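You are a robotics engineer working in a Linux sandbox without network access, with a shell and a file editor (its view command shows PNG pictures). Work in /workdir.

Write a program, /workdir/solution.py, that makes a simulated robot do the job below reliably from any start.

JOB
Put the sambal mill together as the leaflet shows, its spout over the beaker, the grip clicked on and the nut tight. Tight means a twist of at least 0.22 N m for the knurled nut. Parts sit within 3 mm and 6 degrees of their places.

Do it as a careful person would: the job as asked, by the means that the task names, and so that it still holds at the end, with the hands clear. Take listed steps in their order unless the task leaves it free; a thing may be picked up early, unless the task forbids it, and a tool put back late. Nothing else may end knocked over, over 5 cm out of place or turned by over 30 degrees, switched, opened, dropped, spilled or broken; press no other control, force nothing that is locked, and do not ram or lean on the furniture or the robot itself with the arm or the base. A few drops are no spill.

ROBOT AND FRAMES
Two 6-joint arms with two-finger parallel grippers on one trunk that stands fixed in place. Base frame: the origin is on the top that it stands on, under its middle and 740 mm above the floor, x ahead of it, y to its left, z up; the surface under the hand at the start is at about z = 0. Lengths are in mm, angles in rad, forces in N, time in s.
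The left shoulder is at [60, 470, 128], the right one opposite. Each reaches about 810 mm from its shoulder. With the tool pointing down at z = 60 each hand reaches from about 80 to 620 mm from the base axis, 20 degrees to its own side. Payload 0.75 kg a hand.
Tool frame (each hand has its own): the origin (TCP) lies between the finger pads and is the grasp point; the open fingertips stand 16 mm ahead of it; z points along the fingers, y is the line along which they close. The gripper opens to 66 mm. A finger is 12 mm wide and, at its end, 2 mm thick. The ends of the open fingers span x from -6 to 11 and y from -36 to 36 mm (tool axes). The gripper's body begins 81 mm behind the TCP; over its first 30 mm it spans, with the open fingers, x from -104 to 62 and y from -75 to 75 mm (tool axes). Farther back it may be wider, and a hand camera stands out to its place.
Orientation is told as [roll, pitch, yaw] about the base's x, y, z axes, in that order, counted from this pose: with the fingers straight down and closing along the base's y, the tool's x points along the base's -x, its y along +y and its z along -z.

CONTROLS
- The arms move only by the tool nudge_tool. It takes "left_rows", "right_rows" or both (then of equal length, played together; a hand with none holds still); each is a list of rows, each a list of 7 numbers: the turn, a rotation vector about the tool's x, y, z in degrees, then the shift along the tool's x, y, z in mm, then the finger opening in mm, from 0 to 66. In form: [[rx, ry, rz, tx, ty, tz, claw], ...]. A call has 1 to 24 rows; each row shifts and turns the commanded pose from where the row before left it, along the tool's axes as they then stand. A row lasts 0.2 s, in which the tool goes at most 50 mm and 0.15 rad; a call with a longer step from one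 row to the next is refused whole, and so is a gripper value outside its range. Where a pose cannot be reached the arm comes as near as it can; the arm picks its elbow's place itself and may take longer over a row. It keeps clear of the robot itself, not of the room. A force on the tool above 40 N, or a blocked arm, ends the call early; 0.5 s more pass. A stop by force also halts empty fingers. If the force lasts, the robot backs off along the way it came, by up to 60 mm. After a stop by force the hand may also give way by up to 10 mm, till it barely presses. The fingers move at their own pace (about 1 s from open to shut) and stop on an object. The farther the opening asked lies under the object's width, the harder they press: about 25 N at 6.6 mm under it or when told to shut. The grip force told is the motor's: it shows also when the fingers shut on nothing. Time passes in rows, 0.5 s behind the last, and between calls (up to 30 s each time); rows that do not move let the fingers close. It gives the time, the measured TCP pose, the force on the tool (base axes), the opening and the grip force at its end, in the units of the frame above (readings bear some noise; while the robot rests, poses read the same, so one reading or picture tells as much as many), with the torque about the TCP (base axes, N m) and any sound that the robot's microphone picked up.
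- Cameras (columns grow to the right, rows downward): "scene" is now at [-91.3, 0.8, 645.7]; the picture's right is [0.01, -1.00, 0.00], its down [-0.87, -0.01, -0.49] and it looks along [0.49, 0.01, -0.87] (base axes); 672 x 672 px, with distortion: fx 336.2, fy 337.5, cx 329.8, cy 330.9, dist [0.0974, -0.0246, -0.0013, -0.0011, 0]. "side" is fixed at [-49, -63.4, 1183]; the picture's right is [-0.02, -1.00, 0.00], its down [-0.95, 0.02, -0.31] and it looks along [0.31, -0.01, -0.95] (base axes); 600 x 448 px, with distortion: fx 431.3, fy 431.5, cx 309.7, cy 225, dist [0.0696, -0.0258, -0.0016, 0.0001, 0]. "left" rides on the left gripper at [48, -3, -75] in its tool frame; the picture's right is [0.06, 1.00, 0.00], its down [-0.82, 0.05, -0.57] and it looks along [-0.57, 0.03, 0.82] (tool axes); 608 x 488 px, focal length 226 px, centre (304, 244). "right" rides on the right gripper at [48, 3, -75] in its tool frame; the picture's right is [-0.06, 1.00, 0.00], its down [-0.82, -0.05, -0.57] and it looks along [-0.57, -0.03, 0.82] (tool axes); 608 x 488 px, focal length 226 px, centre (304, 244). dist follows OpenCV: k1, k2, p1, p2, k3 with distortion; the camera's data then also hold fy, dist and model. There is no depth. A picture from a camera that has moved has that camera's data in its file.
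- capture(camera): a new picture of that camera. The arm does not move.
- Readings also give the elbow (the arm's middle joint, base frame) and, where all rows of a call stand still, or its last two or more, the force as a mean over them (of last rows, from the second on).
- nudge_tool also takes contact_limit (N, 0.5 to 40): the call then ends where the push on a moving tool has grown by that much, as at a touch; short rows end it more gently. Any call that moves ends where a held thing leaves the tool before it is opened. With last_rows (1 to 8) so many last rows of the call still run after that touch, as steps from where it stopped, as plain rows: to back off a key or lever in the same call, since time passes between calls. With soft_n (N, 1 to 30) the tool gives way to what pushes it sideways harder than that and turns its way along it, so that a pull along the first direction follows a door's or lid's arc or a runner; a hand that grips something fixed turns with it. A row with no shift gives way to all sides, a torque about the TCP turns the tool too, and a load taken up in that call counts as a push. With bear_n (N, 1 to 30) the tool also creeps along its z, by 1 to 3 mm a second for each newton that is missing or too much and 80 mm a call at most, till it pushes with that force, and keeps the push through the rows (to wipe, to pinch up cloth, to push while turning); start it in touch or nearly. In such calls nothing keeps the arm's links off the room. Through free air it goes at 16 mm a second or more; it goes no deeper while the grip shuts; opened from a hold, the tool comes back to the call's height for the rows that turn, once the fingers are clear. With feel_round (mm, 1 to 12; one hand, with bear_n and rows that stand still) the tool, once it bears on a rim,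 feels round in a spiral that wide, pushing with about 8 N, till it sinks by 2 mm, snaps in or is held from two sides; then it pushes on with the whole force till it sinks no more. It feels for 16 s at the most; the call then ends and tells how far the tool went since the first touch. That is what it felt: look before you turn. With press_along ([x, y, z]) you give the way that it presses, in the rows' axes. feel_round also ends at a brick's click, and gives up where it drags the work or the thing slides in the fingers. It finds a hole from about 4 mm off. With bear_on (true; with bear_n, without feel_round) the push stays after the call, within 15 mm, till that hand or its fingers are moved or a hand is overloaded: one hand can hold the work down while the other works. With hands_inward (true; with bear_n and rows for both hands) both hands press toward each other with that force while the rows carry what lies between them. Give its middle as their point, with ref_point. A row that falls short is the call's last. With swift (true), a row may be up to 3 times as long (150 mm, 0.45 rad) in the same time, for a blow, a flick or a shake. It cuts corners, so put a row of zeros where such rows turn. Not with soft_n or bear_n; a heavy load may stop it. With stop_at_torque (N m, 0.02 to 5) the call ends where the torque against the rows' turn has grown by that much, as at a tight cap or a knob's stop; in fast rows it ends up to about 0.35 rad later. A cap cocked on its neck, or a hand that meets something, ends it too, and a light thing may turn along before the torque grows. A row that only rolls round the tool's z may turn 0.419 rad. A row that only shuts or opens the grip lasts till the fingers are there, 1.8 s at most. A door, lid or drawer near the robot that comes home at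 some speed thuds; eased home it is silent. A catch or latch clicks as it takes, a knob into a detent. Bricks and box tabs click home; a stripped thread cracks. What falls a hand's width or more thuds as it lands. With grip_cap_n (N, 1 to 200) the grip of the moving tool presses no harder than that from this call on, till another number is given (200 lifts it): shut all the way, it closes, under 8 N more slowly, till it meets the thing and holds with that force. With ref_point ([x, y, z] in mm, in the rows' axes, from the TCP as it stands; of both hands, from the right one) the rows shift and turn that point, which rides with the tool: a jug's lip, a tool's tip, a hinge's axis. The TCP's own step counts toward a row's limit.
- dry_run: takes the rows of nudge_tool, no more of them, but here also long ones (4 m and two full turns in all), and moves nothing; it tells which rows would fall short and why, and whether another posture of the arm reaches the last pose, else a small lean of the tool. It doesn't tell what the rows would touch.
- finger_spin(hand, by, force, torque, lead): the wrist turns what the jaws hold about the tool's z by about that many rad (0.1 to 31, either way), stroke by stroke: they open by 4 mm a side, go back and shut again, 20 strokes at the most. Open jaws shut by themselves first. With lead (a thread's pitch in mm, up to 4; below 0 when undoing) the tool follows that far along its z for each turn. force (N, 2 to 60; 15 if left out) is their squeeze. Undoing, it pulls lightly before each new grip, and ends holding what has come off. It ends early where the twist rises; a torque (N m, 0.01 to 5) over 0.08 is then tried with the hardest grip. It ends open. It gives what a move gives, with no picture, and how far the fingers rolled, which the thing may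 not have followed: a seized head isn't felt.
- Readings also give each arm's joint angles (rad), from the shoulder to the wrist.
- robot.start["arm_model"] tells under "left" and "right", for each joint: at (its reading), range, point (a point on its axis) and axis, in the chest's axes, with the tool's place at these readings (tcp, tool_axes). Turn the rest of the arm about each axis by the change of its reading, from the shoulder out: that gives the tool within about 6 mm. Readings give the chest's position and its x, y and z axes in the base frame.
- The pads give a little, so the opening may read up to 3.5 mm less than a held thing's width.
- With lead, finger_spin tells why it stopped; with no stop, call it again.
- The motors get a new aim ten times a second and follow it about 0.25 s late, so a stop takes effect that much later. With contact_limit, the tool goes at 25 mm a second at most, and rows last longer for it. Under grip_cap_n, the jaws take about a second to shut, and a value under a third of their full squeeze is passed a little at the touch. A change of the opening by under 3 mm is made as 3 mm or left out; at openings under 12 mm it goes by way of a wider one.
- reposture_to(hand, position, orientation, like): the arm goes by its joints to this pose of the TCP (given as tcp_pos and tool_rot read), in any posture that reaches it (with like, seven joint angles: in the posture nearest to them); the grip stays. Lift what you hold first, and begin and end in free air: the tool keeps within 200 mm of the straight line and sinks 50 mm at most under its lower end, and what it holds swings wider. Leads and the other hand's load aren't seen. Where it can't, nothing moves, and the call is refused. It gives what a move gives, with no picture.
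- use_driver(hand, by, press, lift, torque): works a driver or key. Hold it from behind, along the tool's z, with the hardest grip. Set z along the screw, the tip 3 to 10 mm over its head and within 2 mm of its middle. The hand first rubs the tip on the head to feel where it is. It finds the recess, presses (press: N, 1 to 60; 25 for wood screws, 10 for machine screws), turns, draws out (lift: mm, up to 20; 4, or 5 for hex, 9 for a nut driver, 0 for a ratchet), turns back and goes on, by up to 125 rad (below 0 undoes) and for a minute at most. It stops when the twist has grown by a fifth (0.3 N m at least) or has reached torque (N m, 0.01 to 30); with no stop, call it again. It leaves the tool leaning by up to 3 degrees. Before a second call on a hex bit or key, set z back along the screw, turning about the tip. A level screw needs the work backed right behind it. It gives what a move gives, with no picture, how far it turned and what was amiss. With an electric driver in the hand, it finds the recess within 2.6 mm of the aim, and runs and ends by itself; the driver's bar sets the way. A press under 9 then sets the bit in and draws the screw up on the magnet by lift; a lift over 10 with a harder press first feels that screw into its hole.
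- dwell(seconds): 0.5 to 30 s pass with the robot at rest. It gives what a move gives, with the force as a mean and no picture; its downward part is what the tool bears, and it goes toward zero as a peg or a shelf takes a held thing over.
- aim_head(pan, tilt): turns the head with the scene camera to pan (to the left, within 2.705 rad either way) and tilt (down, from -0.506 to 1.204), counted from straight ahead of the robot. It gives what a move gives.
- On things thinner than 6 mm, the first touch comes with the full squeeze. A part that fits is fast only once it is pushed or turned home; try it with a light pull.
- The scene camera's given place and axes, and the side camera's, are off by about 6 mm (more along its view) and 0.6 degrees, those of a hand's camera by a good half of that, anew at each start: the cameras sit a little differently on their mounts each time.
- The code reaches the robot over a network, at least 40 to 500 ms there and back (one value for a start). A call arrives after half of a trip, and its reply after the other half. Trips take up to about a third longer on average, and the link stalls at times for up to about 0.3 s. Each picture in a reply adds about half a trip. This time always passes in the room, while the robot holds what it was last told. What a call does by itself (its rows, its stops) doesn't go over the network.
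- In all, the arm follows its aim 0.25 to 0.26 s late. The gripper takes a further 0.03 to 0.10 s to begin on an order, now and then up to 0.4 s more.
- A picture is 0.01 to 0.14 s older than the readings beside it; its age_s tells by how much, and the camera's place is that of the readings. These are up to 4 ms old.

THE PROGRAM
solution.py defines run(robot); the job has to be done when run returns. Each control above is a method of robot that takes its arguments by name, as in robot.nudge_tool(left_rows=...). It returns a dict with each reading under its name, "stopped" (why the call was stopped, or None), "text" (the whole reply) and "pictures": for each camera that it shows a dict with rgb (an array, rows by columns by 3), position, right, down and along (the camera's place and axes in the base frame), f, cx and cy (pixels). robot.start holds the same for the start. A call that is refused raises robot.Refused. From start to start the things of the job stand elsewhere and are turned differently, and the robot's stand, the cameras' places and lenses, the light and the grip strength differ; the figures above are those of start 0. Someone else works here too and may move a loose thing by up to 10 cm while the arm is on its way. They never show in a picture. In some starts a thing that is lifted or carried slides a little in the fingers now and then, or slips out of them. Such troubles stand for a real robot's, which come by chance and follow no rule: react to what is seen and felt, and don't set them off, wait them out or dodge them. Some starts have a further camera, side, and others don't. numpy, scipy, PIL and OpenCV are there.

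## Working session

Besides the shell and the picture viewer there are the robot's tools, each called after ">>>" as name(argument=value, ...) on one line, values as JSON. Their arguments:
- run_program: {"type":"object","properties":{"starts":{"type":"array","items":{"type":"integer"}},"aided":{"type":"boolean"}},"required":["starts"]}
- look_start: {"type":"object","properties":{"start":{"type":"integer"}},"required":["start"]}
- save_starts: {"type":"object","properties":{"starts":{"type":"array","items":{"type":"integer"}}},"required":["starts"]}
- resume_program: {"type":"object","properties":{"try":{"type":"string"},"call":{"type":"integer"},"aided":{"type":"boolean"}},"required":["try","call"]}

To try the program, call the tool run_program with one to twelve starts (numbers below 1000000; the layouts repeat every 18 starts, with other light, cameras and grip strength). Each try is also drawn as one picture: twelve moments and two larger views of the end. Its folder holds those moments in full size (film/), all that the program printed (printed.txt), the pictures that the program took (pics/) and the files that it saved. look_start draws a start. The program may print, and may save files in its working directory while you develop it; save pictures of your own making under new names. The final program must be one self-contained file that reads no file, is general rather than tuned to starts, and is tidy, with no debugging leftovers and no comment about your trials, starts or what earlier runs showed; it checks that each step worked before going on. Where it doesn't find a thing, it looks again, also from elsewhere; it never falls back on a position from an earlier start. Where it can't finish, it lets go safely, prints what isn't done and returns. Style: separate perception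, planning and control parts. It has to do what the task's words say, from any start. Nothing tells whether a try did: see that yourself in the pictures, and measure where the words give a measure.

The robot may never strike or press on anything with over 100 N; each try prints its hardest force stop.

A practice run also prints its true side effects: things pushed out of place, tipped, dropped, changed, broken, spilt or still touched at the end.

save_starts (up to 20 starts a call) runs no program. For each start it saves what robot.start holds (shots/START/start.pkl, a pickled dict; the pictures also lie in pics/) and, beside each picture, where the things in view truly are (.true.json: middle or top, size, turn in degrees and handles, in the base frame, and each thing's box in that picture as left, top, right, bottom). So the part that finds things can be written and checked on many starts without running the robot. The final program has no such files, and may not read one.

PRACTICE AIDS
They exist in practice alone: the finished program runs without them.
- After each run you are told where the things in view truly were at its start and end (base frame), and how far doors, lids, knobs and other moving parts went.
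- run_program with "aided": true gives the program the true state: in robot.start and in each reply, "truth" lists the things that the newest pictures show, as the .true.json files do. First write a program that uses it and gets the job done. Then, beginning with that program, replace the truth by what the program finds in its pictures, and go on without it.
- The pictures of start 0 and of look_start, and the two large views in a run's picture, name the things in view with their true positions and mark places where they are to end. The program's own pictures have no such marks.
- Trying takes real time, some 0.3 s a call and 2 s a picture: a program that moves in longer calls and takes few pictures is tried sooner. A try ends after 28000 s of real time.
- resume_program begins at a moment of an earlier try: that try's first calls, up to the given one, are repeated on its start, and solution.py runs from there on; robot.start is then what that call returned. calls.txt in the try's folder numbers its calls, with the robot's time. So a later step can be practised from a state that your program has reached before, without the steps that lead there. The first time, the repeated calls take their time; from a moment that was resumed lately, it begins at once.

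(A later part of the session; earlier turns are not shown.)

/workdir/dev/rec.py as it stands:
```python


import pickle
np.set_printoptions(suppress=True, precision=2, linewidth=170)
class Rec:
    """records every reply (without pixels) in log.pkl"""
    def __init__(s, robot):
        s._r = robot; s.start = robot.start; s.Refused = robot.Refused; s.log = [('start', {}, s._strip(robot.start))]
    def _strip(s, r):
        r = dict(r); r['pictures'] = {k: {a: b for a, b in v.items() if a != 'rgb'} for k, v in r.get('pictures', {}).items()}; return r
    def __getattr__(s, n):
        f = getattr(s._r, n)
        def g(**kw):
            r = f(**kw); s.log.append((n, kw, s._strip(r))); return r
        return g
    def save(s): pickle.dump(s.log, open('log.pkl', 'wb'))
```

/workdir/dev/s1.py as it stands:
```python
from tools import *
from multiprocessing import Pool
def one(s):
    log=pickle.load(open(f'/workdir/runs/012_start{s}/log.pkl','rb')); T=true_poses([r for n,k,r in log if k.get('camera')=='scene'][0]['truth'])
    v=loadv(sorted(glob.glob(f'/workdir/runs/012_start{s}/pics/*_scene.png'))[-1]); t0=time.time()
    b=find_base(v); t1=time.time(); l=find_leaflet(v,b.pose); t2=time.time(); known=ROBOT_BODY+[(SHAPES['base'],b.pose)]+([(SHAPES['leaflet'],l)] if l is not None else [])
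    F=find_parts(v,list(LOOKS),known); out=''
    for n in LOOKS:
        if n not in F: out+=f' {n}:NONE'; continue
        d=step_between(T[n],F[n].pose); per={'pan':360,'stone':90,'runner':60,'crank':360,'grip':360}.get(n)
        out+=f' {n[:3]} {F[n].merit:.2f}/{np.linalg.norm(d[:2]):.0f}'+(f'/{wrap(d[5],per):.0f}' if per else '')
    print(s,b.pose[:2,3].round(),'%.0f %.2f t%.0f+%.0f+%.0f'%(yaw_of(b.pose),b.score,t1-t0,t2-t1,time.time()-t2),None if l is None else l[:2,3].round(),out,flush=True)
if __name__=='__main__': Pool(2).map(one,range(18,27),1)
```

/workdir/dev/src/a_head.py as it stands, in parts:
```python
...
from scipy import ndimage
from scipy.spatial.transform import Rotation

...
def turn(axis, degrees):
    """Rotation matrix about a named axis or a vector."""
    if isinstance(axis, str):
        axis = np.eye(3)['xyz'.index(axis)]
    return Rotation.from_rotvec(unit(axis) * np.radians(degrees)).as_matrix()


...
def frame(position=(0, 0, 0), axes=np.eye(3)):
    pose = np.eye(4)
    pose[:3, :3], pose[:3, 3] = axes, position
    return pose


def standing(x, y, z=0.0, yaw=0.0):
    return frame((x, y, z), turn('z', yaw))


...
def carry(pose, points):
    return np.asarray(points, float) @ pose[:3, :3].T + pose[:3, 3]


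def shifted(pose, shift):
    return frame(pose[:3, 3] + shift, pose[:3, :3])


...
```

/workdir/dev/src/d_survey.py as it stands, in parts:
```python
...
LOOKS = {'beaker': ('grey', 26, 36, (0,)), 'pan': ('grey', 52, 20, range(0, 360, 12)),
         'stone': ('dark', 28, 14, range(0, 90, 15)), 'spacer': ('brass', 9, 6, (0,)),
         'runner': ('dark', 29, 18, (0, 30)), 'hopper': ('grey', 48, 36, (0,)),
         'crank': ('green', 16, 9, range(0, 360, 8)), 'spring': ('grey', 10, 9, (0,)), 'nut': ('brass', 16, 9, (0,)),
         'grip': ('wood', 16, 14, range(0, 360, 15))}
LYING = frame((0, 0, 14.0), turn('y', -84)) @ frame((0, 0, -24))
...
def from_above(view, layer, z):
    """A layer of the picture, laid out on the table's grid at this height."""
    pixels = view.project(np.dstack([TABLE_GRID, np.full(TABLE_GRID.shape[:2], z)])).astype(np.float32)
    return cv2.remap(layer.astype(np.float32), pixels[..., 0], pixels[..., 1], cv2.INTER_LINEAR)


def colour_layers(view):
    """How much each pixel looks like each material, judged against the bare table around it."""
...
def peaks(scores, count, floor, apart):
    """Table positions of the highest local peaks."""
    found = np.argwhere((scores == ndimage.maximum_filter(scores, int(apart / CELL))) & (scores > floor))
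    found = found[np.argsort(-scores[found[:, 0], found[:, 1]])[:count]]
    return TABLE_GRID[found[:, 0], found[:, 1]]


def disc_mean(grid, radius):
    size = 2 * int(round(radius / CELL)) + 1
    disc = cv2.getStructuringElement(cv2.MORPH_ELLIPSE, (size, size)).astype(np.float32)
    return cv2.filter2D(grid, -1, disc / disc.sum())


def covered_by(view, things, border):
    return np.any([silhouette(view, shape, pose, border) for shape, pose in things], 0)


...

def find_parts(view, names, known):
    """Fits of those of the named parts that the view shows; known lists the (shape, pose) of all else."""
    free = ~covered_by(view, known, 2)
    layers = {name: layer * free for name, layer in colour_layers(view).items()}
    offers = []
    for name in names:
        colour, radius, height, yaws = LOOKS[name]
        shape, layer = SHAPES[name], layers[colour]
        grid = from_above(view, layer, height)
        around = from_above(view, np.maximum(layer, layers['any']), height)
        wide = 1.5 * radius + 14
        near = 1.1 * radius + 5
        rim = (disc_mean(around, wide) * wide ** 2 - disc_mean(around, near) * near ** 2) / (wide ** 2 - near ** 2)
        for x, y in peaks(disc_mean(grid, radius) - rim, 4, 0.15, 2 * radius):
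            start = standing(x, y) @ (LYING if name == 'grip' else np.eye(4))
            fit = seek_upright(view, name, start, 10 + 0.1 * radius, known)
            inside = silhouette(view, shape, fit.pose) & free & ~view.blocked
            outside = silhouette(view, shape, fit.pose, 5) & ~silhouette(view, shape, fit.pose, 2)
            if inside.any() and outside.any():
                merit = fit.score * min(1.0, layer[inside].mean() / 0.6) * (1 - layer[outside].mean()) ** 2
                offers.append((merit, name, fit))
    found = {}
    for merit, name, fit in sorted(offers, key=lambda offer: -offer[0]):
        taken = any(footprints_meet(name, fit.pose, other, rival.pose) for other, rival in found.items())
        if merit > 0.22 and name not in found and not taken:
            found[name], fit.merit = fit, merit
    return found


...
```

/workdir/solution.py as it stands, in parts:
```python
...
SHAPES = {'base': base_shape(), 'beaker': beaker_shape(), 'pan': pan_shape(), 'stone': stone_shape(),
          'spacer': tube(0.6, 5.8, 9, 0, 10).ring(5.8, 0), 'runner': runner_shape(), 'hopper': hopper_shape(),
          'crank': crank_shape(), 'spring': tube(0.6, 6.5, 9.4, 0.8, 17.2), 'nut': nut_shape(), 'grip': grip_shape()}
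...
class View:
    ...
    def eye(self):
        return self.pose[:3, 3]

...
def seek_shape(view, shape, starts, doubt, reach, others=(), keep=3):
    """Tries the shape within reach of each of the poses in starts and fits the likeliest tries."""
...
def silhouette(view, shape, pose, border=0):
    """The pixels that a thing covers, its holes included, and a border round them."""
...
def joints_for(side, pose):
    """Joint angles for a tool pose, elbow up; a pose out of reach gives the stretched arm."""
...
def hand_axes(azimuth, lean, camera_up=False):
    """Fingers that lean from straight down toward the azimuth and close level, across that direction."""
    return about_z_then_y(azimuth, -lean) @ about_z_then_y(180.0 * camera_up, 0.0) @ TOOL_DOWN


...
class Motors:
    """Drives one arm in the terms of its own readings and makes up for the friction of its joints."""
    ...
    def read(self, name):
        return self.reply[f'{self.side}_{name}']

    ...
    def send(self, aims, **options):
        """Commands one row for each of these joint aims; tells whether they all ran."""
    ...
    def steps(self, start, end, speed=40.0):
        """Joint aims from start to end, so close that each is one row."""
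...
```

```bash
cd /workdir; python3 - <<'EOF'
s=open('/workdir/dev/src/d_survey.py').read()
a=s.index('def find_parts')
s=s[:a]+'''def sightings(view, names, known):
    """(merit, name, pose) wherever one of the named parts may be; known lists the (shape, pose) of all else."""
    free = ~covered_by(view, known, 2)
    layers = {name: layer * free for name, layer in colour_layers(view).items()}
    found = []
    for name in names:
        colour, radius, height, _ = LOOKS[name]
        shape, layer = SHAPES[name], layers[colour]
        grid = from_above(view, layer, height)
        around = from_above(view, np.maximum(layer, layers['any']), height)
        near, wide = 1.1 * radius + 5, 1.5 * radius + 14
        rim = (disc_mean(around, wide) * wide ** 2 - disc_mean(around, near) * near ** 2) / (wide ** 2 - near ** 2)
        for x, y in peaks(disc_mean(grid, radius) - rim, 5, 0.12, 2 * radius):
            start = standing(x, y) @ (LYING if name == 'grip' else np.eye(4))
            fit = seek_resting(view, name, start, 10 + 0.15 * radius, known)
            inside = silhouette(view, shape, fit.pose) & free & ~view.blocked
            outside = silhouette(view, shape, fit.pose, 5) & ~silhouette(view, shape, fit.pose, 2)
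            if inside.any() and outside.any():
                shown = min(1.0, 1.6 * inside.sum() / silhouette(view, shape, fit.pose).sum())
                filled = min(1.0, layer[inside].mean() / 0.45)
                found.append((fit.score * shown * filled * (1 - layer[outside].mean()) ** 2, name, fit.pose))
    return found


def share_out(found):
    """Gives each part at most one place and each place at most one part, so that the merits add up best."""
    names, places, best = sorted({name for _, name, _ in found}), [], {}
    for merit, name, pose in sorted(found, key=lambda entry: -entry[0]):
        middle = middle_of(name, pose)[:2]
        near = [np.linalg.norm(middle - place) < 0.7 * (LOOKS[name][1] + radius) + 8 for place, radius in places]
        if not any(near):
            places.append((middle, LOOKS[name][1]))
        if merit > 0.25:
            best.setdefault((names.index(name), (near + [True]).index(True)), (merit, pose))
    merits = np.zeros((len(names), len(places)))
    for at, (merit, _) in best.items():
        merits[at] = merit ** 2
    return {names[row]: best[row, column][1] for row, column in zip(*linear_sum_assignment(-merits))
            if (row, column) in best}


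def middle_of(name, pose):
    return carry(pose, (0, 0, SHAPES[name].high[2] / 2))


def seek_resting(view, name, start, reach, others, doubt=(6, 6, 2, 0.6, 0.6, 6)):
    """Seeks a part that rests on the table near the start, at any yaw."""
    middle = middle_of(name, start)
    starts = [frame(middle, turn('z', yaw)) @ shifted(start, -middle) for yaw in LOOKS[name][3]]
    return seek_shape(view, SHAPES[name], starts, doubt, reach, others, keep=3 if len(starts) < 5 else 6)
'''
s=s.replace("29, 18, (0, 30))","29, 18, (0, 15, 30, 45))")
open('/workdir/dev/src/d_survey.py','w').write(s)
s=open('/workdir/dev/src/a_head.py').read()
s=s.replace("from scipy.spatial.transform","from scipy.optimize import least_squares, linear_sum_assignment\nfrom scipy.spatial import ConvexHull\nfrom scipy.spatial.transform")
open('/workdir/dev/src/a_head.py','w').write(s)
s=open('/workdir/dev/s1.py').read()
s=s.replace("F=find_parts(v,list(LOOKS),known)","S=sightings(v,list(LOOKS),known); F=share_out(S); M={n:[m for m,k,p in S if p is F[n]][0] for n in F}").replace("F[n].pose","F[n]").replace("F[n].merit","M[n]")
s=s.replace("    print(s,b.pose","    pickle.dump(dict(T,base=b.pose,leaflet=l),open(f'/workdir/dev/lay{s%18}.pkl','wb'))\n    print(s,b.pose").replace("range(18,27)","range(int(sys.argv[1]),int(sys.argv[2]))").replace("runs/012_start{s}/log.pkl'","runs/{R}_start{s}/log.pkl'").replace("runs/012_start{s}/pics","runs/{R}_start{s}/pics").replace("def one(s):\n","def one(s):\n    R='012' if s<27 else '014'\n")
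open('/workdir/dev/s1.py','w').write(s)
EOF
cat > dev/t_sv.py <<'EOF'
def run(robot):
    robot = Rec(robot); ms = {s: Motors(robot, s) for s in ('left', 'right')}
    for side, sg in (('left', 1), ('right', -1)):
        m = ms[side]; m.send(m.steps(m.aim, joints_for(side, frame((290, 480*sg, 320), hand_axes(0, 0))), 48))
    robot.capture(camera='scene')
    robot.save()
EOF
cat dev/src/*.py dev/rec.py dev/t_sv.py > solution.py; cd dev; time OMP_NUM_THREADS=1 python3 s1.py 18 27
```

```text
18 [339.  28.] -1 0.75 t4+1+6 [ 523. -264.]  beaker:NONE pan 0.57/3/1 sto 0.87/1/1 spa 0.85/2 run 0.71/4/21 hop 0.51/5 cra 0.74/7/-1 spr 0.70/6 nut 0.91/6 gri 0.65/6/-4
19 [283. -18.] 0 0.79 t4+1+6 [ 474. -261.]  bea 0.76/9 pan 0.62/8/2 sto 0.91/9/-5 spa 0.88/9 run 0.75/6/-28 hop 0.62/5 cra 0.82/6/1 spr 0.78/6 nut:NONE gri 0.66/9/-5
20 [289. -18.] 0 0.76 t4+0+5 [ 464. -248.]  bea 0.75/7 pan 0.59/9/1 sto 0.32/307/26 spa 0.77/12 run 0.74/10/13 hop 0.68/9 cra 0.82/8/-0 spr 0.70/5 nut 0.97/5 gri 0.77/9/-1
21 [402.  83.] -0 0.71 t4+0+6 [ 589. -167.]  bea 0.74/11 pan 0.58/10/2 sto 0.80/9/-7 spa 0.74/10 run 0.31/7/9 hop 0.57/7 cra 0.77/10/-1 spr 0.69/10 nut 0.95/8 gri 0.69/8/-0
22 [134.  40.] 1 0.71 t4+1+6 [ 309. -135.]  bea 0.47/11 pan 0.49/14/1 sto 0.85/13/1 spa 0.82/13 run 0.67/13/17 hop 0.56/12 cra 0.82/13/1 spr 0.59/13 nut 0.96/14 gri 0.72/10/2
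23 [293.  32.] 0 0.79 t4+1+5 [ 478. -252.]  bea 0.75/7 pan 0.66/5/-0 sto 0.90/5/-9 spa 0.91/4 run 0.77/4/-25 hop 0.50/5 cra 0.81/3/1 spr 0.50/2 nut 0.94/5 gri 0.75/4/-0
24 [344.  25.] -0 0.75 t3+0+6 [ 517. -274.]  bea 0.60/5 pan 0.56/7/1 sto 0.87/5/-2 spa 0.73/4 run 0.75/8/14 hop 0.59/8 cra 0.84/5/0 spr 0.57/7 nut 0.98/6 gri 0.66/7/6
25 [292. -24.] -0 0.71 t4+1+6 [ 463. -296.]  bea 0.50/5 pan 0.50/5/-1 sto 0.82/4/-5 spa 0.81/4 run 0.71/4/13 hop 0.49/6 cra 0.78/4/0 spr 0.57/5 nut 0.84/5 gri 0.75/29/-87
26 [384. -16.] -0 0.74 t4+0+5 [ 567. -251.]  bea 0.79/10 pan 0.56/10/2 sto 0.88/8/1 spa 0.83/10 run 0.74/10/18 hop 0.52/10 cra 0.82/9/0 spr 0.84/12 nut 0.95/11 gri 0.78/12/3
real	0m49.945s
user	1m30.019s
sys	0m0.458s
```

```bash
cd /workdir; ls dev dev/src runs; wc -l dev/src/*.py
```

```text
dev:
camlib.py
f1.py
f2.py
fr.py
g1.py
j2.py
j3.py
joint.py
k1.py
lay0.pkl
lay1.pkl
lay2.pkl
lay3.pkl
lay4.pkl
lay5.pkl
lay6.pkl
lay7.pkl
lay8.pkl
lib0.py
m1.py
p1.py
p2.py
rec.py
s1.py
sheet.py
src
t_fine.py
t_fing.py
t_sv.py
tools.py
truth.py

dev/src:
a_head.py
b_shapes.py
c_vision.py
d_survey.py
f_kin.py
k_arm.py

runs:
002_start5
003_start0
004_start0
005_start0
006_start0
007_start3
008_start3
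009_start3
010_start0
011_start3
012_start18
012_start19
012_start20
012_start21
012_start22
012_start23
012_start24
012_start25
012_start26
013_start22
  250 dev/src/a_head.py
  116 dev/src/b_shapes.py
  189 dev/src/c_vision.py
  141 dev/src/d_survey.py
   53 dev/src/f_kin.py
   74 dev/src/k_arm.py
  823 total
```

```bash
cd /workdir/dev/src; cat a_head.py b_shapes.py c_vision.py
```

```text
"""Assembles the sambal mill with two arms, guided by the head camera and the hand cameras.

The file has four parts: geometry (frames and the shapes of the things), perception, planning and control.
Lengths are in mm; angles are in degrees unless a name says otherwise.
"""
import cv2
import numpy as np
from scipy import ndimage
from scipy.optimize import least_squares, linear_sum_assignment
from scipy.spatial import ConvexHull
from scipy.spatial.transform import Rotation

UP = np.array([0.0, 0.0, 1.0])


class Trouble(Exception):
    """A step did not work out."""


# ======================================================================================================
# Geometry
# ======================================================================================================

def turn(axis, degrees):
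    """Rotation matrix about a named axis or a vector."""
    if isinstance(axis, str):
        axis = np.eye(3)['xyz'.index(axis)]
    return Rotation.from_rotvec(unit(axis) * np.radians(degrees)).as_matrix()


def rotvec(matrix):
    return np.degrees(Rotation.from_matrix(matrix).as_rotvec())


def from_rotvec(degrees):
    return Rotation.from_rotvec(np.radians(degrees)).as_matrix()


def unit(vector):
    vector = np.asarray(vector, float)
    return vector / (np.linalg.norm(vector, axis=-1, keepdims=True) + 1e-12)


def frame(position=(0, 0, 0), axes=np.eye(3)):
    pose = np.eye(4)
    pose[:3, :3], pose[:3, 3] = axes, position
    return pose


def standing(x, y, z=0.0, yaw=0.0):
    return frame((x, y, z), turn('z', yaw))


def inverse(pose):
    return frame(-pose[:3, :3].T @ pose[:3, 3], pose[:3, :3].T)


def carry(pose, points):
    return np.asarray(points, float) @ pose[:3, :3].T + pose[:3, 3]


def shifted(pose, shift):
    return frame(pose[:3, 3] + shift, pose[:3, :3])


def stepped(pose, step):
    """The pose shifted by step[:3] and turned about its own origin by the rotation vector step[3:]."""
    return frame(pose[:3, 3] + step[:3], from_rotvec(step[3:]) @ pose[:3, :3])


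def step_between(start, end):
    return np.concatenate([end[:3, 3] - start[:3, 3], rotvec(end[:3, :3] @ start[:3, :3].T)])


def yaw_of(pose):
    return np.degrees(np.arctan2(pose[1, 0] - pose[0, 1], pose[0, 0] + pose[1, 1]))


def angle_between(a, b):
    return np.degrees(np.arccos(np.clip(unit(a) @ unit(b), -1, 1)))


def wrap(degrees, period=360.0):
    return (degrees + period / 2) % period - period / 2


def aligning(a, b):
    """The smallest rotation that takes direction a to direction b."""
    axis = np.cross(a, b)
    return turn(axis, angle_between(a, b)) if np.linalg.norm(axis) > 1e-9 else np.eye(3)


def regular(corners, flats, phase=0.0, centre=(0, 0)):
    """Regular polygon by its width across flats; the first flat faces the direction phase."""
    angles = np.radians(phase + (np.arange(corners) + 0.5) * 360 / corners)
    return np.c_[np.cos(angles), np.sin(angles)] * flats / 2 / np.cos(np.pi / corners) + centre


def rectangle(x0, x1, y0, y1):
    return np.array([(x0, y0), (x1, y0), (x1, y1), (x0, y1)], float)


class Outline:
    """A filled polygon with a quick test of whether points lie well inside it."""
    CELL = 0.25

    def __init__(self, corners, margin):
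        corners = np.asarray(corners, float)
        self.low = corners.min(0) - 2
        size = np.ceil((corners.max(0) + 2 - self.low) / self.CELL).astype(int)
        grid = np.zeros((size[1], size[0]), np.uint8)
        cv2.fillPoly(grid, [np.round((corners - self.low) / self.CELL * 16).astype(np.int32)], 1, shift=4)
        reach = int(round(abs(margin) / self.CELL))
        self.grid = (cv2.erode if margin > 0 else cv2.dilate)(grid, np.ones((2 * reach + 1,) * 2, np.uint8)) > 0

    def holds(self, a, b):
        column = np.clip((a - self.low[0]) / self.CELL + 0.5, 0, self.grid.shape[1] - 1).astype(np.intp)
        row = np.clip((b - self.low[1]) / self.CELL + 0.5, 0, self.grid.shape[0] - 1).astype(np.intp)
        return self.grid[row, column]


def circle(radius, step):
    angles = np.linspace(0, 2 * np.pi, int(np.ceil(2 * np.pi * radius / step)), endpoint=False)
    return radius * np.c_[np.cos(angles), np.sin(angles)]


def along_outline(corners, step):
    """Points on a closed polygon, no farther apart than step."""
    return np.vstack([np.linspace(a, b, int(np.ceil(np.linalg.norm(b - a) / step)), endpoint=False)
                      for a, b in zip(corners, np.roll(corners, -1, 0))])


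class Shape:
    """A rigid thing: the edges that show in pictures, the solids that hide them and points on its skin."""
    SKIN, GRAIN = 0.5, 6.0

    def __init__(self, spacing=1.5):
        self.spacing = spacing
        self.cloud, self.pieces = np.zeros((0, 3)), []
        self.points, self.tangents, self.labels = np.zeros((0, 3)), np.zeros((0, 3)), np.zeros(0, int)
        self.names, self.cones, self.solids = [], [], []
        self.low = self.high = np.zeros(3)

    def _edge(self, points, tangents, name):
        self.points = np.vstack([self.points, points])
        self.tangents = np.vstack([self.tangents, tangents])
        self.labels = np.r_[self.labels, np.full(len(points), len(self.names))]
        self.names.append(name)
        return self

    def _skin(self, loops):
        first = len(self.cloud)
        self.cloud = np.vstack([self.cloud, *loops])
        self.pieces.append((first, len(self.cloud)))
        self.low, self.high = self.cloud.min(0) - 1, self.cloud.max(0) + 1

    def ring(self, radius, z, centre=(0, 0), arc=(0, 360)):
        count = max(12, int(np.radians(arc[1] - arc[0]) * radius / self.spacing))
        angles = np.radians(arc[0] + (np.arange(count) + 0.5) / count * (arc[1] - arc[0]))
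        cos, sin = np.cos(angles), np.sin(angles)
        points = np.c_[centre[0] + radius * cos, centre[1] + radius * sin, np.full(count, z)]
        return self._edge(points, np.c_[-sin, cos, np.zeros(count)], ('ring', radius, z, tuple(centre)))

    def line(self, start, end):
        start, end = np.array(start, float), np.array(end, float)
        count = max(2, int(np.linalg.norm(end - start) / self.spacing))
        share = (np.arange(count)[:, None] + 0.5) / count
        return self._edge(start + share * (end - start), np.tile(unit(end - start), (count, 1)),
                          ('line', tuple(start), tuple(end)))

    def loop(self, corners, z):
        for a, b in zip(corners, np.roll(corners, -1, 0)):
            self.line((*a, z), (*b, z))
        return self

    def posts(self, corners, z0, z1):
        for corner in corners:
            self.line((*corner, z0), (*corner, z1))
        return self

    def flank(self, r0, z0, r1, z1, centre=(0, 0)):
        """The two outline edges of a cylinder or cone, which move with the viewpoint."""
        self.cones.append((r0, z0, r1, z1, centre, len(self.names)))
        self.names.append(('flank', r0, z0, r1, z1, tuple(centre)))
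        return self

    def lathe(self, profile, centre=(0, 0)):
        profile = np.array(profile, float)
        self._skin([np.c_[circle(r, self.GRAIN) + centre, np.full(len(circle(r, self.GRAIN)), z)]
                    for r, z in along_outline(profile, self.GRAIN)])
        profile[profile[:, 0] == 0, 0] = -1.5
        outline = Outline(profile, self.SKIN)
        self.solids.append((True, lambda p: outline.holds(np.hypot(p[..., 0] - centre[0], p[..., 1] - centre[1]),
                                                          p[..., 2])))
        return self

    def prism(self, corners, z0, z1, solid=True):
        """Adds an upright prism or, with solid false, cuts it out of what has been added so far."""
        skin = self.SKIN if solid else -self.SKIN
        outline = Outline(corners, skin)
        if solid:
            rim = along_outline(corners, self.GRAIN)
            self._skin([np.c_[rim, np.full(len(rim), z)]
                        for z in np.linspace(z0, z1, int(np.ceil((z1 - z0) / self.GRAIN)) + 1)])
        self.solids.append((solid, lambda p: outline.holds(p[..., 0], p[..., 1])
                            & (p[..., 2] > z0 + skin) & (p[..., 2] < z1 - skin)))
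        return self

    def holds(self, points):
        inside = np.zeros(points.shape[:-1], bool)
        for solid, test in self.solids:
            inside = inside | test(points) if solid else inside & ~test(points)
        return inside

    def hides(self, points, eye):
        """Which points (in the shape's frame) it hides from the eye."""
        hidden = np.zeros(len(points), bool)
        if not self.solids:
            return hidden
        rays = eye - points
        length = np.linalg.norm(rays, axis=1)
        rays = rays / length[:, None] + 1e-9
        a, b = (self.low - points) / rays, (self.high - points) / rays
        enter = np.maximum(np.minimum(a, b).max(1), 0)
        leave = np.minimum(np.maximum(a, b).min(1), length)
        hit = np.flatnonzero(leave > enter)
        if len(hit):
            depth = enter[hit, None] + np.arange(0, (leave - enter)[hit].max() + 1, 1.0)
            depth = np.minimum(depth, leave[hit, None])
            hidden[hit] = self.holds(points[hit, None] + depth[..., None] * rays[hit, None]).any(1)
        return hidden

    def edges(self, eye):
        """Points, tangents and labels of all edges as seen from the eye (in the shape's frame)."""
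        points, tangents, labels = [self.points], [self.tangents], [self.labels]
        for r0, z0, r1, z1, centre, label in self.cones:
            away = eye[:2] - centre
            cosine = (r0 + (r1 - r0) / (z1 - z0) * (eye[2] - z0)) / (np.hypot(*away) + 1e-9)
            if abs(cosine) >= 0.98:
                continue
            count = max(2, int(np.hypot(r1 - r0, z1 - z0) / self.spacing))
            share = (np.arange(count)[:, None] + 0.5) / count
            for side in (-1, 1):
                angle = np.arctan2(away[1], away[0]) + side * np.arccos(cosine)
                out = np.array([np.cos(angle), np.sin(angle)])
                start, end = np.r_[centre + r0 * out, z0], np.r_[centre + r1 * out, z1]
                points.append(start + share * (end - start))
                tangents.append(np.tile(unit(end - start), (count, 1)))
                labels.append(np.full(count, label))
        return np.vstack(points), np.vstack(tangents), np.concatenate(labels)


# The shapes of the things. Each stands on z = 0 with its axis at the origin. The base's x runs from the beaker's
# ring to the spindle, the pan's spout points along its -x and the crank's arm along its +x.

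PLATE_TOP, FLANGE_TOP, BOSS_TOP, SPINDLE_TOP, SPINDLE_RADIUS = 8.8, 69.0, 85.5, 216.0, 4.8
RING_X, CRANK_LENGTH, PIN_TOP = -92.6, 85.0, 35.0


def tube(spacing, inner, outer, z0, z1):
    shape = Shape(spacing).lathe([(inner, z0), (outer, z0), (outer, z1), (inner, z1)])
    return shape.ring(outer, z0).ring(outer, z1).ring(inner, z1).flank(outer, z0, outer, z1)


def base_shape():
    plate, boss, r = rectangle(-130.5, 54.3, -69.5, 69.5), regular(4, 20.2), SPINDLE_RADIUS
    shape = Shape(1.5).prism(plate, 0, PLATE_TOP).loop(plate, PLATE_TOP).loop(plate, 0)
    for bolt in rectangle(-115.8, 40.3, -55.5, 55.5):
        shape.ring(6.6, 13.7, bolt)
    shape.ring(27.5, 11.2, (RING_X, 0))
    shape.lathe([(0, 0), (33.7, 0), (33.7, PLATE_TOP), (21.2, 22.8), (21.2, 63.5), (34, 63.5), (34, FLANGE_TOP),
                 (0, FLANGE_TOP)])
    shape.lathe([(0, FLANGE_TOP), (r, FLANGE_TOP), (r, SPINDLE_TOP), (0, SPINDLE_TOP)])
    shape.ring(21.2, 22.8).flank(21.2, 22.8, 21.2, 63.5).ring(34, 63.5).ring(34, FLANGE_TOP)
    shape.prism(boss, FLANGE_TOP - 1, BOSS_TOP).loop(boss, FLANGE_TOP).loop(boss, BOSS_TOP)
    shape.posts(boss, FLANGE_TOP, BOSS_TOP)
    return shape.flank(r, BOSS_TOP, r, SPINDLE_TOP).ring(r, SPINDLE_TOP).ring(r, 195.5)


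def beaker_shape():
    shape = Shape(1.5).lathe([(0, 0), (26, 0), (28, 45), (26, 45), (24, 3), (0, 3)])
    return shape.ring(28, 45).ring(26, 45).ring(26, 0).ring(24, 3).flank(26, 0, 28, 45)


def pan_shape():
    hole = regular(4, 21.2)
    shape = Shape(1.5).lathe([(0, 0), (55, 0), (55, 28), (52, 28), (52, 4), (0, 4)]).prism(hole, -1, 4, False)
    shape.prism(rectangle(-80, -50, -13.8, 13.8), 0, 28).prism(rectangle(-81, -45, -11, 11), 4, 29, False)
    for radius, z in ((55, 28), (52, 28), (55, 0), (52, 4)):
        shape.ring(radius, z, arc=(-166, 166))
    for side in (-1, 1):
        for y, z in ((13.8, 28), (11, 28), (13.8, 0), (11, 4)):
            shape.line((-52, side * y, z), (-80, side * y, z))
        shape.line((-80, side * 13.8, 0), (-80, side * 13.8, 28))
    return shape.line((-80, -11, 4), (-80, 11, 4)).loop(hole, 4).flank(55, 0, 55, 28)


def stone_shape():
    hole = regular(4, 21.0)
    shape = Shape(1.2).lathe([(0, 0), (29, 0), (29, 22), (0, 22)]).prism(hole, -1, 23, False)
    return shape.loop(hole, 22).ring(29, 22).ring(29, 0).flank(29, 0, 29, 22)


def runner_shape():
    hexagon = regular(6, 19.4, 30)
    shape = tube(1.2, 18.8, 29, 0, 21.5).lathe([(5.4, 0), (12.5, 0), (12.5, 67), (5.4, 67)])
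    shape.prism(hexagon, 66, 78).loop(hexagon, 78).loop(hexagon, 67).posts(hexagon, 67, 78)
    return shape.flank(12.5, 21.5, 12.5, 67).ring(12.5, 67).ring(5.4, 80)


def hopper_shape():
    shape = Shape(1.5).lathe([(30, 0), (33, 0), (33, 6), (28, 11), (51, 35.4), (51, 46), (48, 46), (48, 36),
                              (23.6, 9.5), (23.6, 6), (30, 6)])
    shape.ring(51, 46).ring(48, 46).ring(51, 35.4).ring(48, 36).ring(23.6, 9.5).ring(33, 0).ring(33, 6)
    return shape.flank(51, 35.4, 51, 46).flank(28, 11, 51, 35.4).flank(33, 0, 33, 6)


def crank_shape():
    end = (CRANK_LENGTH, 0)
    shape = Shape(1.0).lathe([(5.3, 0), (17, 0), (17, 14), (15, 14), (15, 17), (5.3, 17)])
    shape.prism(rectangle(12, CRANK_LENGTH, -8, 8), 0, 10.2)
    shape.lathe([(0, 0), (11, 0), (11, 10.2), (4, 10.2), (4, PIN_TOP), (0, PIN_TOP)], end)
    shape.ring(17, 0).ring(17, 14).ring(15, 17).ring(5.3, 17).flank(17, 0, 17, 14)
    shape.ring(11, 0, end).ring(11, 10.2, end, (-135, 135)).flank(11, 0, 11, 10.2, end)
    for y, z in ((-8, 0), (8, 0), (-8, 10.2), (8, 10.2)):
        shape.line((16, y, z), (CRANK_LENGTH - 8, y, z))
    return shape.flank(4, 10.2, 4, PIN_TOP - 1, end).ring(4, PIN_TOP - 1, end).ring(4, 10.2, end)


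def nut_shape():
    return tube(0.8, 5.2, 16.8, 4, 15).lathe([(5.2, 0), (10, 0), (10, 5), (5.2, 5)])


def grip_shape():
    profile = [(11.5, 0), (11.5, 25), (14.8, 30), (14.8, 42), (10, 48)]
    shape = Shape(1.0).lathe([(0, 0)] + profile + [(0, 48)])
    for (r0, z0), (r1, z1) in zip(profile, profile[1:]):
        shape.flank(r0, z0, r1, z1)
    return shape.ring(11.5, 0).ring(14.8, 30).ring(14.8, 42).ring(10, 48)


def leaflet_shape():
    shape = Shape(4.0).prism(rectangle(0, 2, -210, 210), 0, 300)
    for y in (-150, -90, -30, 30, 90, 150):
        shape.prism(rectangle(0, 2, y - 30, y + 30), 0, 300)
    for z in (0, 97, 186, 275, 300):
        shape.line((-1, -205, z), (-1, 205, z))
    for y, z0, z1 in ((-210, 0, 300), (-122, 97, 275), (-41, 8, 275), (41, 97, 275), (122, 8, 275), (210, 0, 300)):
        shape.line((-1, y, z0), (-1, y, z1))
    return shape


def robot_body():
    """The mast and the feet of the arms as (shape, pose)."""
    mast = Shape().lathe([(0, 0), (49, 0), (49, 46), (0, 46)]).prism(regular(4, 62), 46, 110)
    foot = Shape().lathe([(0, 0), (108, 0), (108, 20), (0, 20)]).lathe([(0, 20), (66, 20), (62, 150), (0, 150)])
    foot.prism(rectangle(-215, 0, -60, 60), 0, 80)
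    return [(mast, standing(0, 0)), (Shape().prism(regular(4, 38), 0, 450), frame((-10, 0, 105), turn('y', -19))),
            (foot, standing(60, 470)), (foot, standing(60, -470))]


ROBOT_BODY = robot_body()
SHAPES = {'base': base_shape(), 'leaflet': leaflet_shape(),
          'beaker': beaker_shape(), 'pan': pan_shape(), 'stone': stone_shape(),
          'spacer': tube(0.6, 5.8, 9, 0, 10).ring(5.8, 0), 'runner': runner_shape(), 'hopper': hopper_shape(),
          'crank': crank_shape(), 'spring': tube(0.6, 6.5, 9.4, 0.8, 17.2), 'nut': nut_shape(), 'grip': grip_shape()}


# ======================================================================================================
# Perception: pictures and the fitting of shapes to their edges
# ======================================================================================================

class View:
    """One picture with its camera."""

    def __init__(self, picture):
        self.rgb = np.asarray(picture['rgb'])[..., :3]
        axes = np.array([picture['right'], picture['down'], picture['along']], float).T
        self.pose = frame(picture['position'], Rotation.from_matrix(axes).as_matrix())
        self.focal = np.array([picture['f'], picture.get('fy', picture['f'])], float)
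        self.centre = np.array([picture['cx'], picture['cy']], float) - 0.5
        self.dist = np.array(picture.get('dist', np.zeros(5)), float)
        self.size = np.array(self.rgb.shape[1::-1])
        self.blocked = np.zeros(self.rgb.shape[:2], bool)
        self._slopes = {}

    @property
    def eye(self):
        return self.pose[:3, 3]

    def project(self, points):
        local = (np.asarray(points, float) - self.eye) @ self.pose[:3, :3]
        flat = local[..., :2] / np.maximum(local[..., 2:], 1.0)
        if self.dist.any():
            k1, k2, p1, p2, k3 = self.dist
            x, y = flat[..., 0], flat[..., 1]
            rr = np.minimum(x * x + y * y, 3.0)
            gain = 1 + rr * (k1 + rr * (k2 + rr * k3))
            flat = np.stack([x * gain + 2 * p1 * x * y + p2 * (rr + 2 * x * x),
                             y * gain + 2 * p2 * x * y + p1 * (rr + 2 * y * y)], -1)
        return flat * self.focal + self.centre

    def rays(self, pixels):
        flat = (np.asarray(pixels, float).reshape(-1, 2) - self.centre) / self.focal
        if self.dist.any():
            flat = cv2.undistortPoints(flat[:, None], np.eye(3), self.dist)[:, 0]
        return unit(np.c_[flat, np.ones(len(flat))] @ self.pose[:3, :3].T)

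    def on_level(self, pixels, z):
        rays = self.rays(pixels)
        return self.eye + rays * ((z - self.eye[2]) / np.minimum(rays[:, 2], -1e-3))[:, None]

    def shows(self, pixels, border=3):
        inside = ((pixels > border) & (pixels < self.size - 1 - border)).all(-1)
        at = np.clip(np.round(pixels), 0, self.size - 1).astype(np.intp)
        return inside & ~self.blocked[at[..., 1], at[..., 0]]

    def slopes(self, blur):
        """Structure tensor (xx, xy, yy) of the picture's colour slopes, in units of the grain's slope."""
        if blur not in self._slopes:
            tone = cv2.GaussianBlur(np.sqrt(self.rgb.astype(np.float32) + 6), (0, 0), blur)
            grey = tone.mean(2, keepdims=True)
            tone = np.concatenate([grey, 1.2 * (tone - grey)], 2)
            gx, gy = (cv2.Scharr(tone, cv2.CV_32F, dx, 1 - dx, scale=1 / 32) for dx in (1, 0))
            tensor = np.dstack([(gx * gx).sum(2), (gx * gy).sum(2), (gy * gy).sum(2)])
            grain = max(float(np.median(tensor[..., 0] + tensor[..., 2])) / 2, (0.012 / blur) ** 2)
            self._slopes[blur] = tensor / grain
        return self._slopes[blur]

    def contrast(self, pixels, normals, blur):
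        """How sharply the picture changes across the given normals (pixels: rows by columns by 2)."""
        where = pixels.astype(np.float32)
        tensor = cv2.remap(self.slopes(blur), where[..., 0], where[..., 1], cv2.INTER_LINEAR)
        nx, ny = normals[..., 0], normals[..., 1]
        across = tensor[..., 0] * nx * nx + 2 * tensor[..., 1] * nx * ny + tensor[..., 2] * ny * ny
        along = tensor[..., 0] + tensor[..., 2] - across
        return np.sqrt(np.maximum(across - 2.0 * along, 0))


def edge_worth(contrast):
    """From 0 for grain to 1 for a plain edge."""
    return contrast ** 2 / (contrast ** 2 + 6.0 ** 2)


class Trace:
    """The edges of a shape that one view can see, in the shape's frame."""

    def __init__(self, view, shape, pose, others=()):
        eye = carry(inverse(pose), view.eye)
        points, tangents, labels = shape.edges(eye)
        world = carry(pose, points)
        keep = view.shows(view.project(world)) & ((world - view.eye) @ view.pose[:3, 2] > 20)
        keep[keep] = ~shape.hides(points[keep], eye)
        for other, other_pose in others:
            back = inverse(other_pose)
            keep[keep] = ~other.hides(carry(back, world[keep]), carry(back, view.eye))
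        self.view, self.points, self.tangents, self.labels = view, points[keep], tangents[keep], labels[keep]
        self.lengths = np.minimum(self.place(pose)[3] * shape.spacing, 4.0)

    def place(self, pose):
        """World points, their pixels, the edges' normals in the picture and pixels per mm along the edges."""
        world = carry(pose, self.points)
        pixels = self.view.project(world)
        along = (self.view.project(world + 0.1 * self.tangents @ pose[:3, :3].T) - pixels) * 10
        return world, pixels, unit(along)[:, ::-1] * (1, -1), np.linalg.norm(along, axis=1)

    def score(self, pose, blur=0.8):
        """The share of the edges' length that the picture bears out."""
        if not len(self.points):
            return 0.0
        _, pixels, normals, _ = self.place(pose)
        worth = edge_worth(self.view.contrast(pixels[None], normals[None], blur)[0])
        return float(worth @ self.lengths / self.lengths.sum())

    def match(self, pose, spread):
        """For each point the offset to the likeliest edge across it, its weight and its change per pose step."""
        world, pixels, normals, _ = self.place(pose)
        offsets = np.arange(-2.5 * spread - 1, 2.5 * spread + 1.01, 0.5)
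        contrast = self.view.contrast(pixels[:, None] + offsets[:, None] * normals[:, None], normals[:, None],
                                      0.8 if spread < 3 else 1.4)
        before, here, after = contrast[:, :-2], contrast[:, 1:-1], contrast[:, 2:]
        peak = (here >= before) & (here > after)
        where = offsets[1:-1] + 0.25 * (after - before) / np.maximum(2 * here - before - after, 1e-6) * peak
        merit = peak * edge_worth(here) * np.exp(-0.5 * (where / spread) ** 2)
        best = np.argmax(merit * (1 + 0.15 * np.log1p(here)), 1)
        rows = np.arange(len(best))
        pull = np.stack([((self.view.project(world + 0.1 * axis) - pixels) * normals).sum(1) * 10
                         for axis in np.eye(3)], 1)
        change = np.c_[pull, np.radians(np.cross(world - pose[:3, 3], pull))]
        return where[rows, best], merit[rows, best] * self.lengths, change


class Fit:
    """A fitted pose, the share of its edges that were found, their length in pixels and the pose's covariance."""

    def __init__(self, pose, score, length, covariance):
        self.pose, self.score, self.length, self.covariance = pose, score, length, covariance


def fit_shape(view, shape, pose, doubt, others=(), spreads=(4, 3, 2, 2, 1.3, 1.3, 0.9, 0.9), prior=None):
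    """Moves the pose till the shape's edges lie on the picture's.

    doubt holds the six standard deviations (or the covariance) of the prior pose, by default the given one.
    """
    prior = pose if prior is None else prior
    doubt = np.asarray(doubt, float)
    belief = np.diag(1 / doubt ** 2) if doubt.ndim == 1 else np.linalg.inv(doubt)
    known = belief
    for count, spread in enumerate(spreads):
        if count % 3 == 0:
            trace = Trace(view, shape, pose, others)
            if len(trace.points) < 8:
                return Fit(pose, 0.0, 0.0, np.linalg.inv(belief))
        offsets, weights, change = trace.match(pose, spread)
        weights = weights * 0.4 / max(spread, 1.0)
        known = belief + change.T @ (change * weights[:, None])
        pull = change.T @ (weights * offsets) + belief @ step_between(pose, prior)
        pose = stepped(pose, np.linalg.solve(known, pull))
    return Fit(pose, trace.score(pose), float(trace.lengths.sum()), np.linalg.inv(known))


def spun(pose, yaws):
    """The pose turned about the upright through its origin by each of the yaws."""
    return [frame(pose[:3, 3], turn('z', yaw) @ pose[:3, :3]) for yaw in yaws]


def seek_shape(view, shape, starts, doubt, reach, others=(), keep=3):
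    """Tries the shape within reach of each of the poses in starts and fits the likeliest tries."""
    step = 1.6 * np.linalg.norm(starts[0][:3, 3] - view.eye) / view.focal[0]
    line = np.arange(-int(reach / step), int(reach / step) + 1) * step
    shifts = np.stack(np.broadcast_arrays(line[:, None], line, 0.0), -1)
    tries = []
    for start in starts:
        trace = Trace(view, shape, start, others)
        if len(trace.points) < 8:
            continue
        some = slice(None, None, 1 + len(trace.points) // 140)
        world, _, normals, _ = trace.place(start)
        pixels = view.project(world[some] + shifts.reshape(-1, 1, 3))
        worth = edge_worth(view.contrast(pixels, normals[some], 1.4) * 0.4) * view.shows(pixels)
        scores = worth.mean(1).reshape(shifts.shape[:2])
        for at in zip(*np.nonzero(scores == ndimage.maximum_filter(scores, 5))):
            tries.append((scores[at], start, shifts[at]))
    tries.sort(key=lambda entry: -entry[0])
    fits = [fit_shape(view, shape, shifted(start, shift), doubt, others) for _, start, shift in tries[:keep]]
    return max(fits, key=lambda fit: fit.score, default=Fit(starts[0], 0.0, 0.0, np.eye(6)))


def silhouette(view, shape, pose, border=0):
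    """The pixels that a thing covers, its holes included, and a border round them."""
    covered = np.zeros(view.blocked.shape, np.uint8)
    pixels = np.round(view.project(carry(pose, shape.cloud))).astype(np.int32)
    for first, last in shape.pieces:
        cv2.fillConvexPoly(covered, cv2.convexHull(np.clip(pixels[first:last], -2000, 2000)), 1)
    return cv2.dilate(covered, np.ones((2 * border + 1,) * 2, np.uint8)) > 0
```

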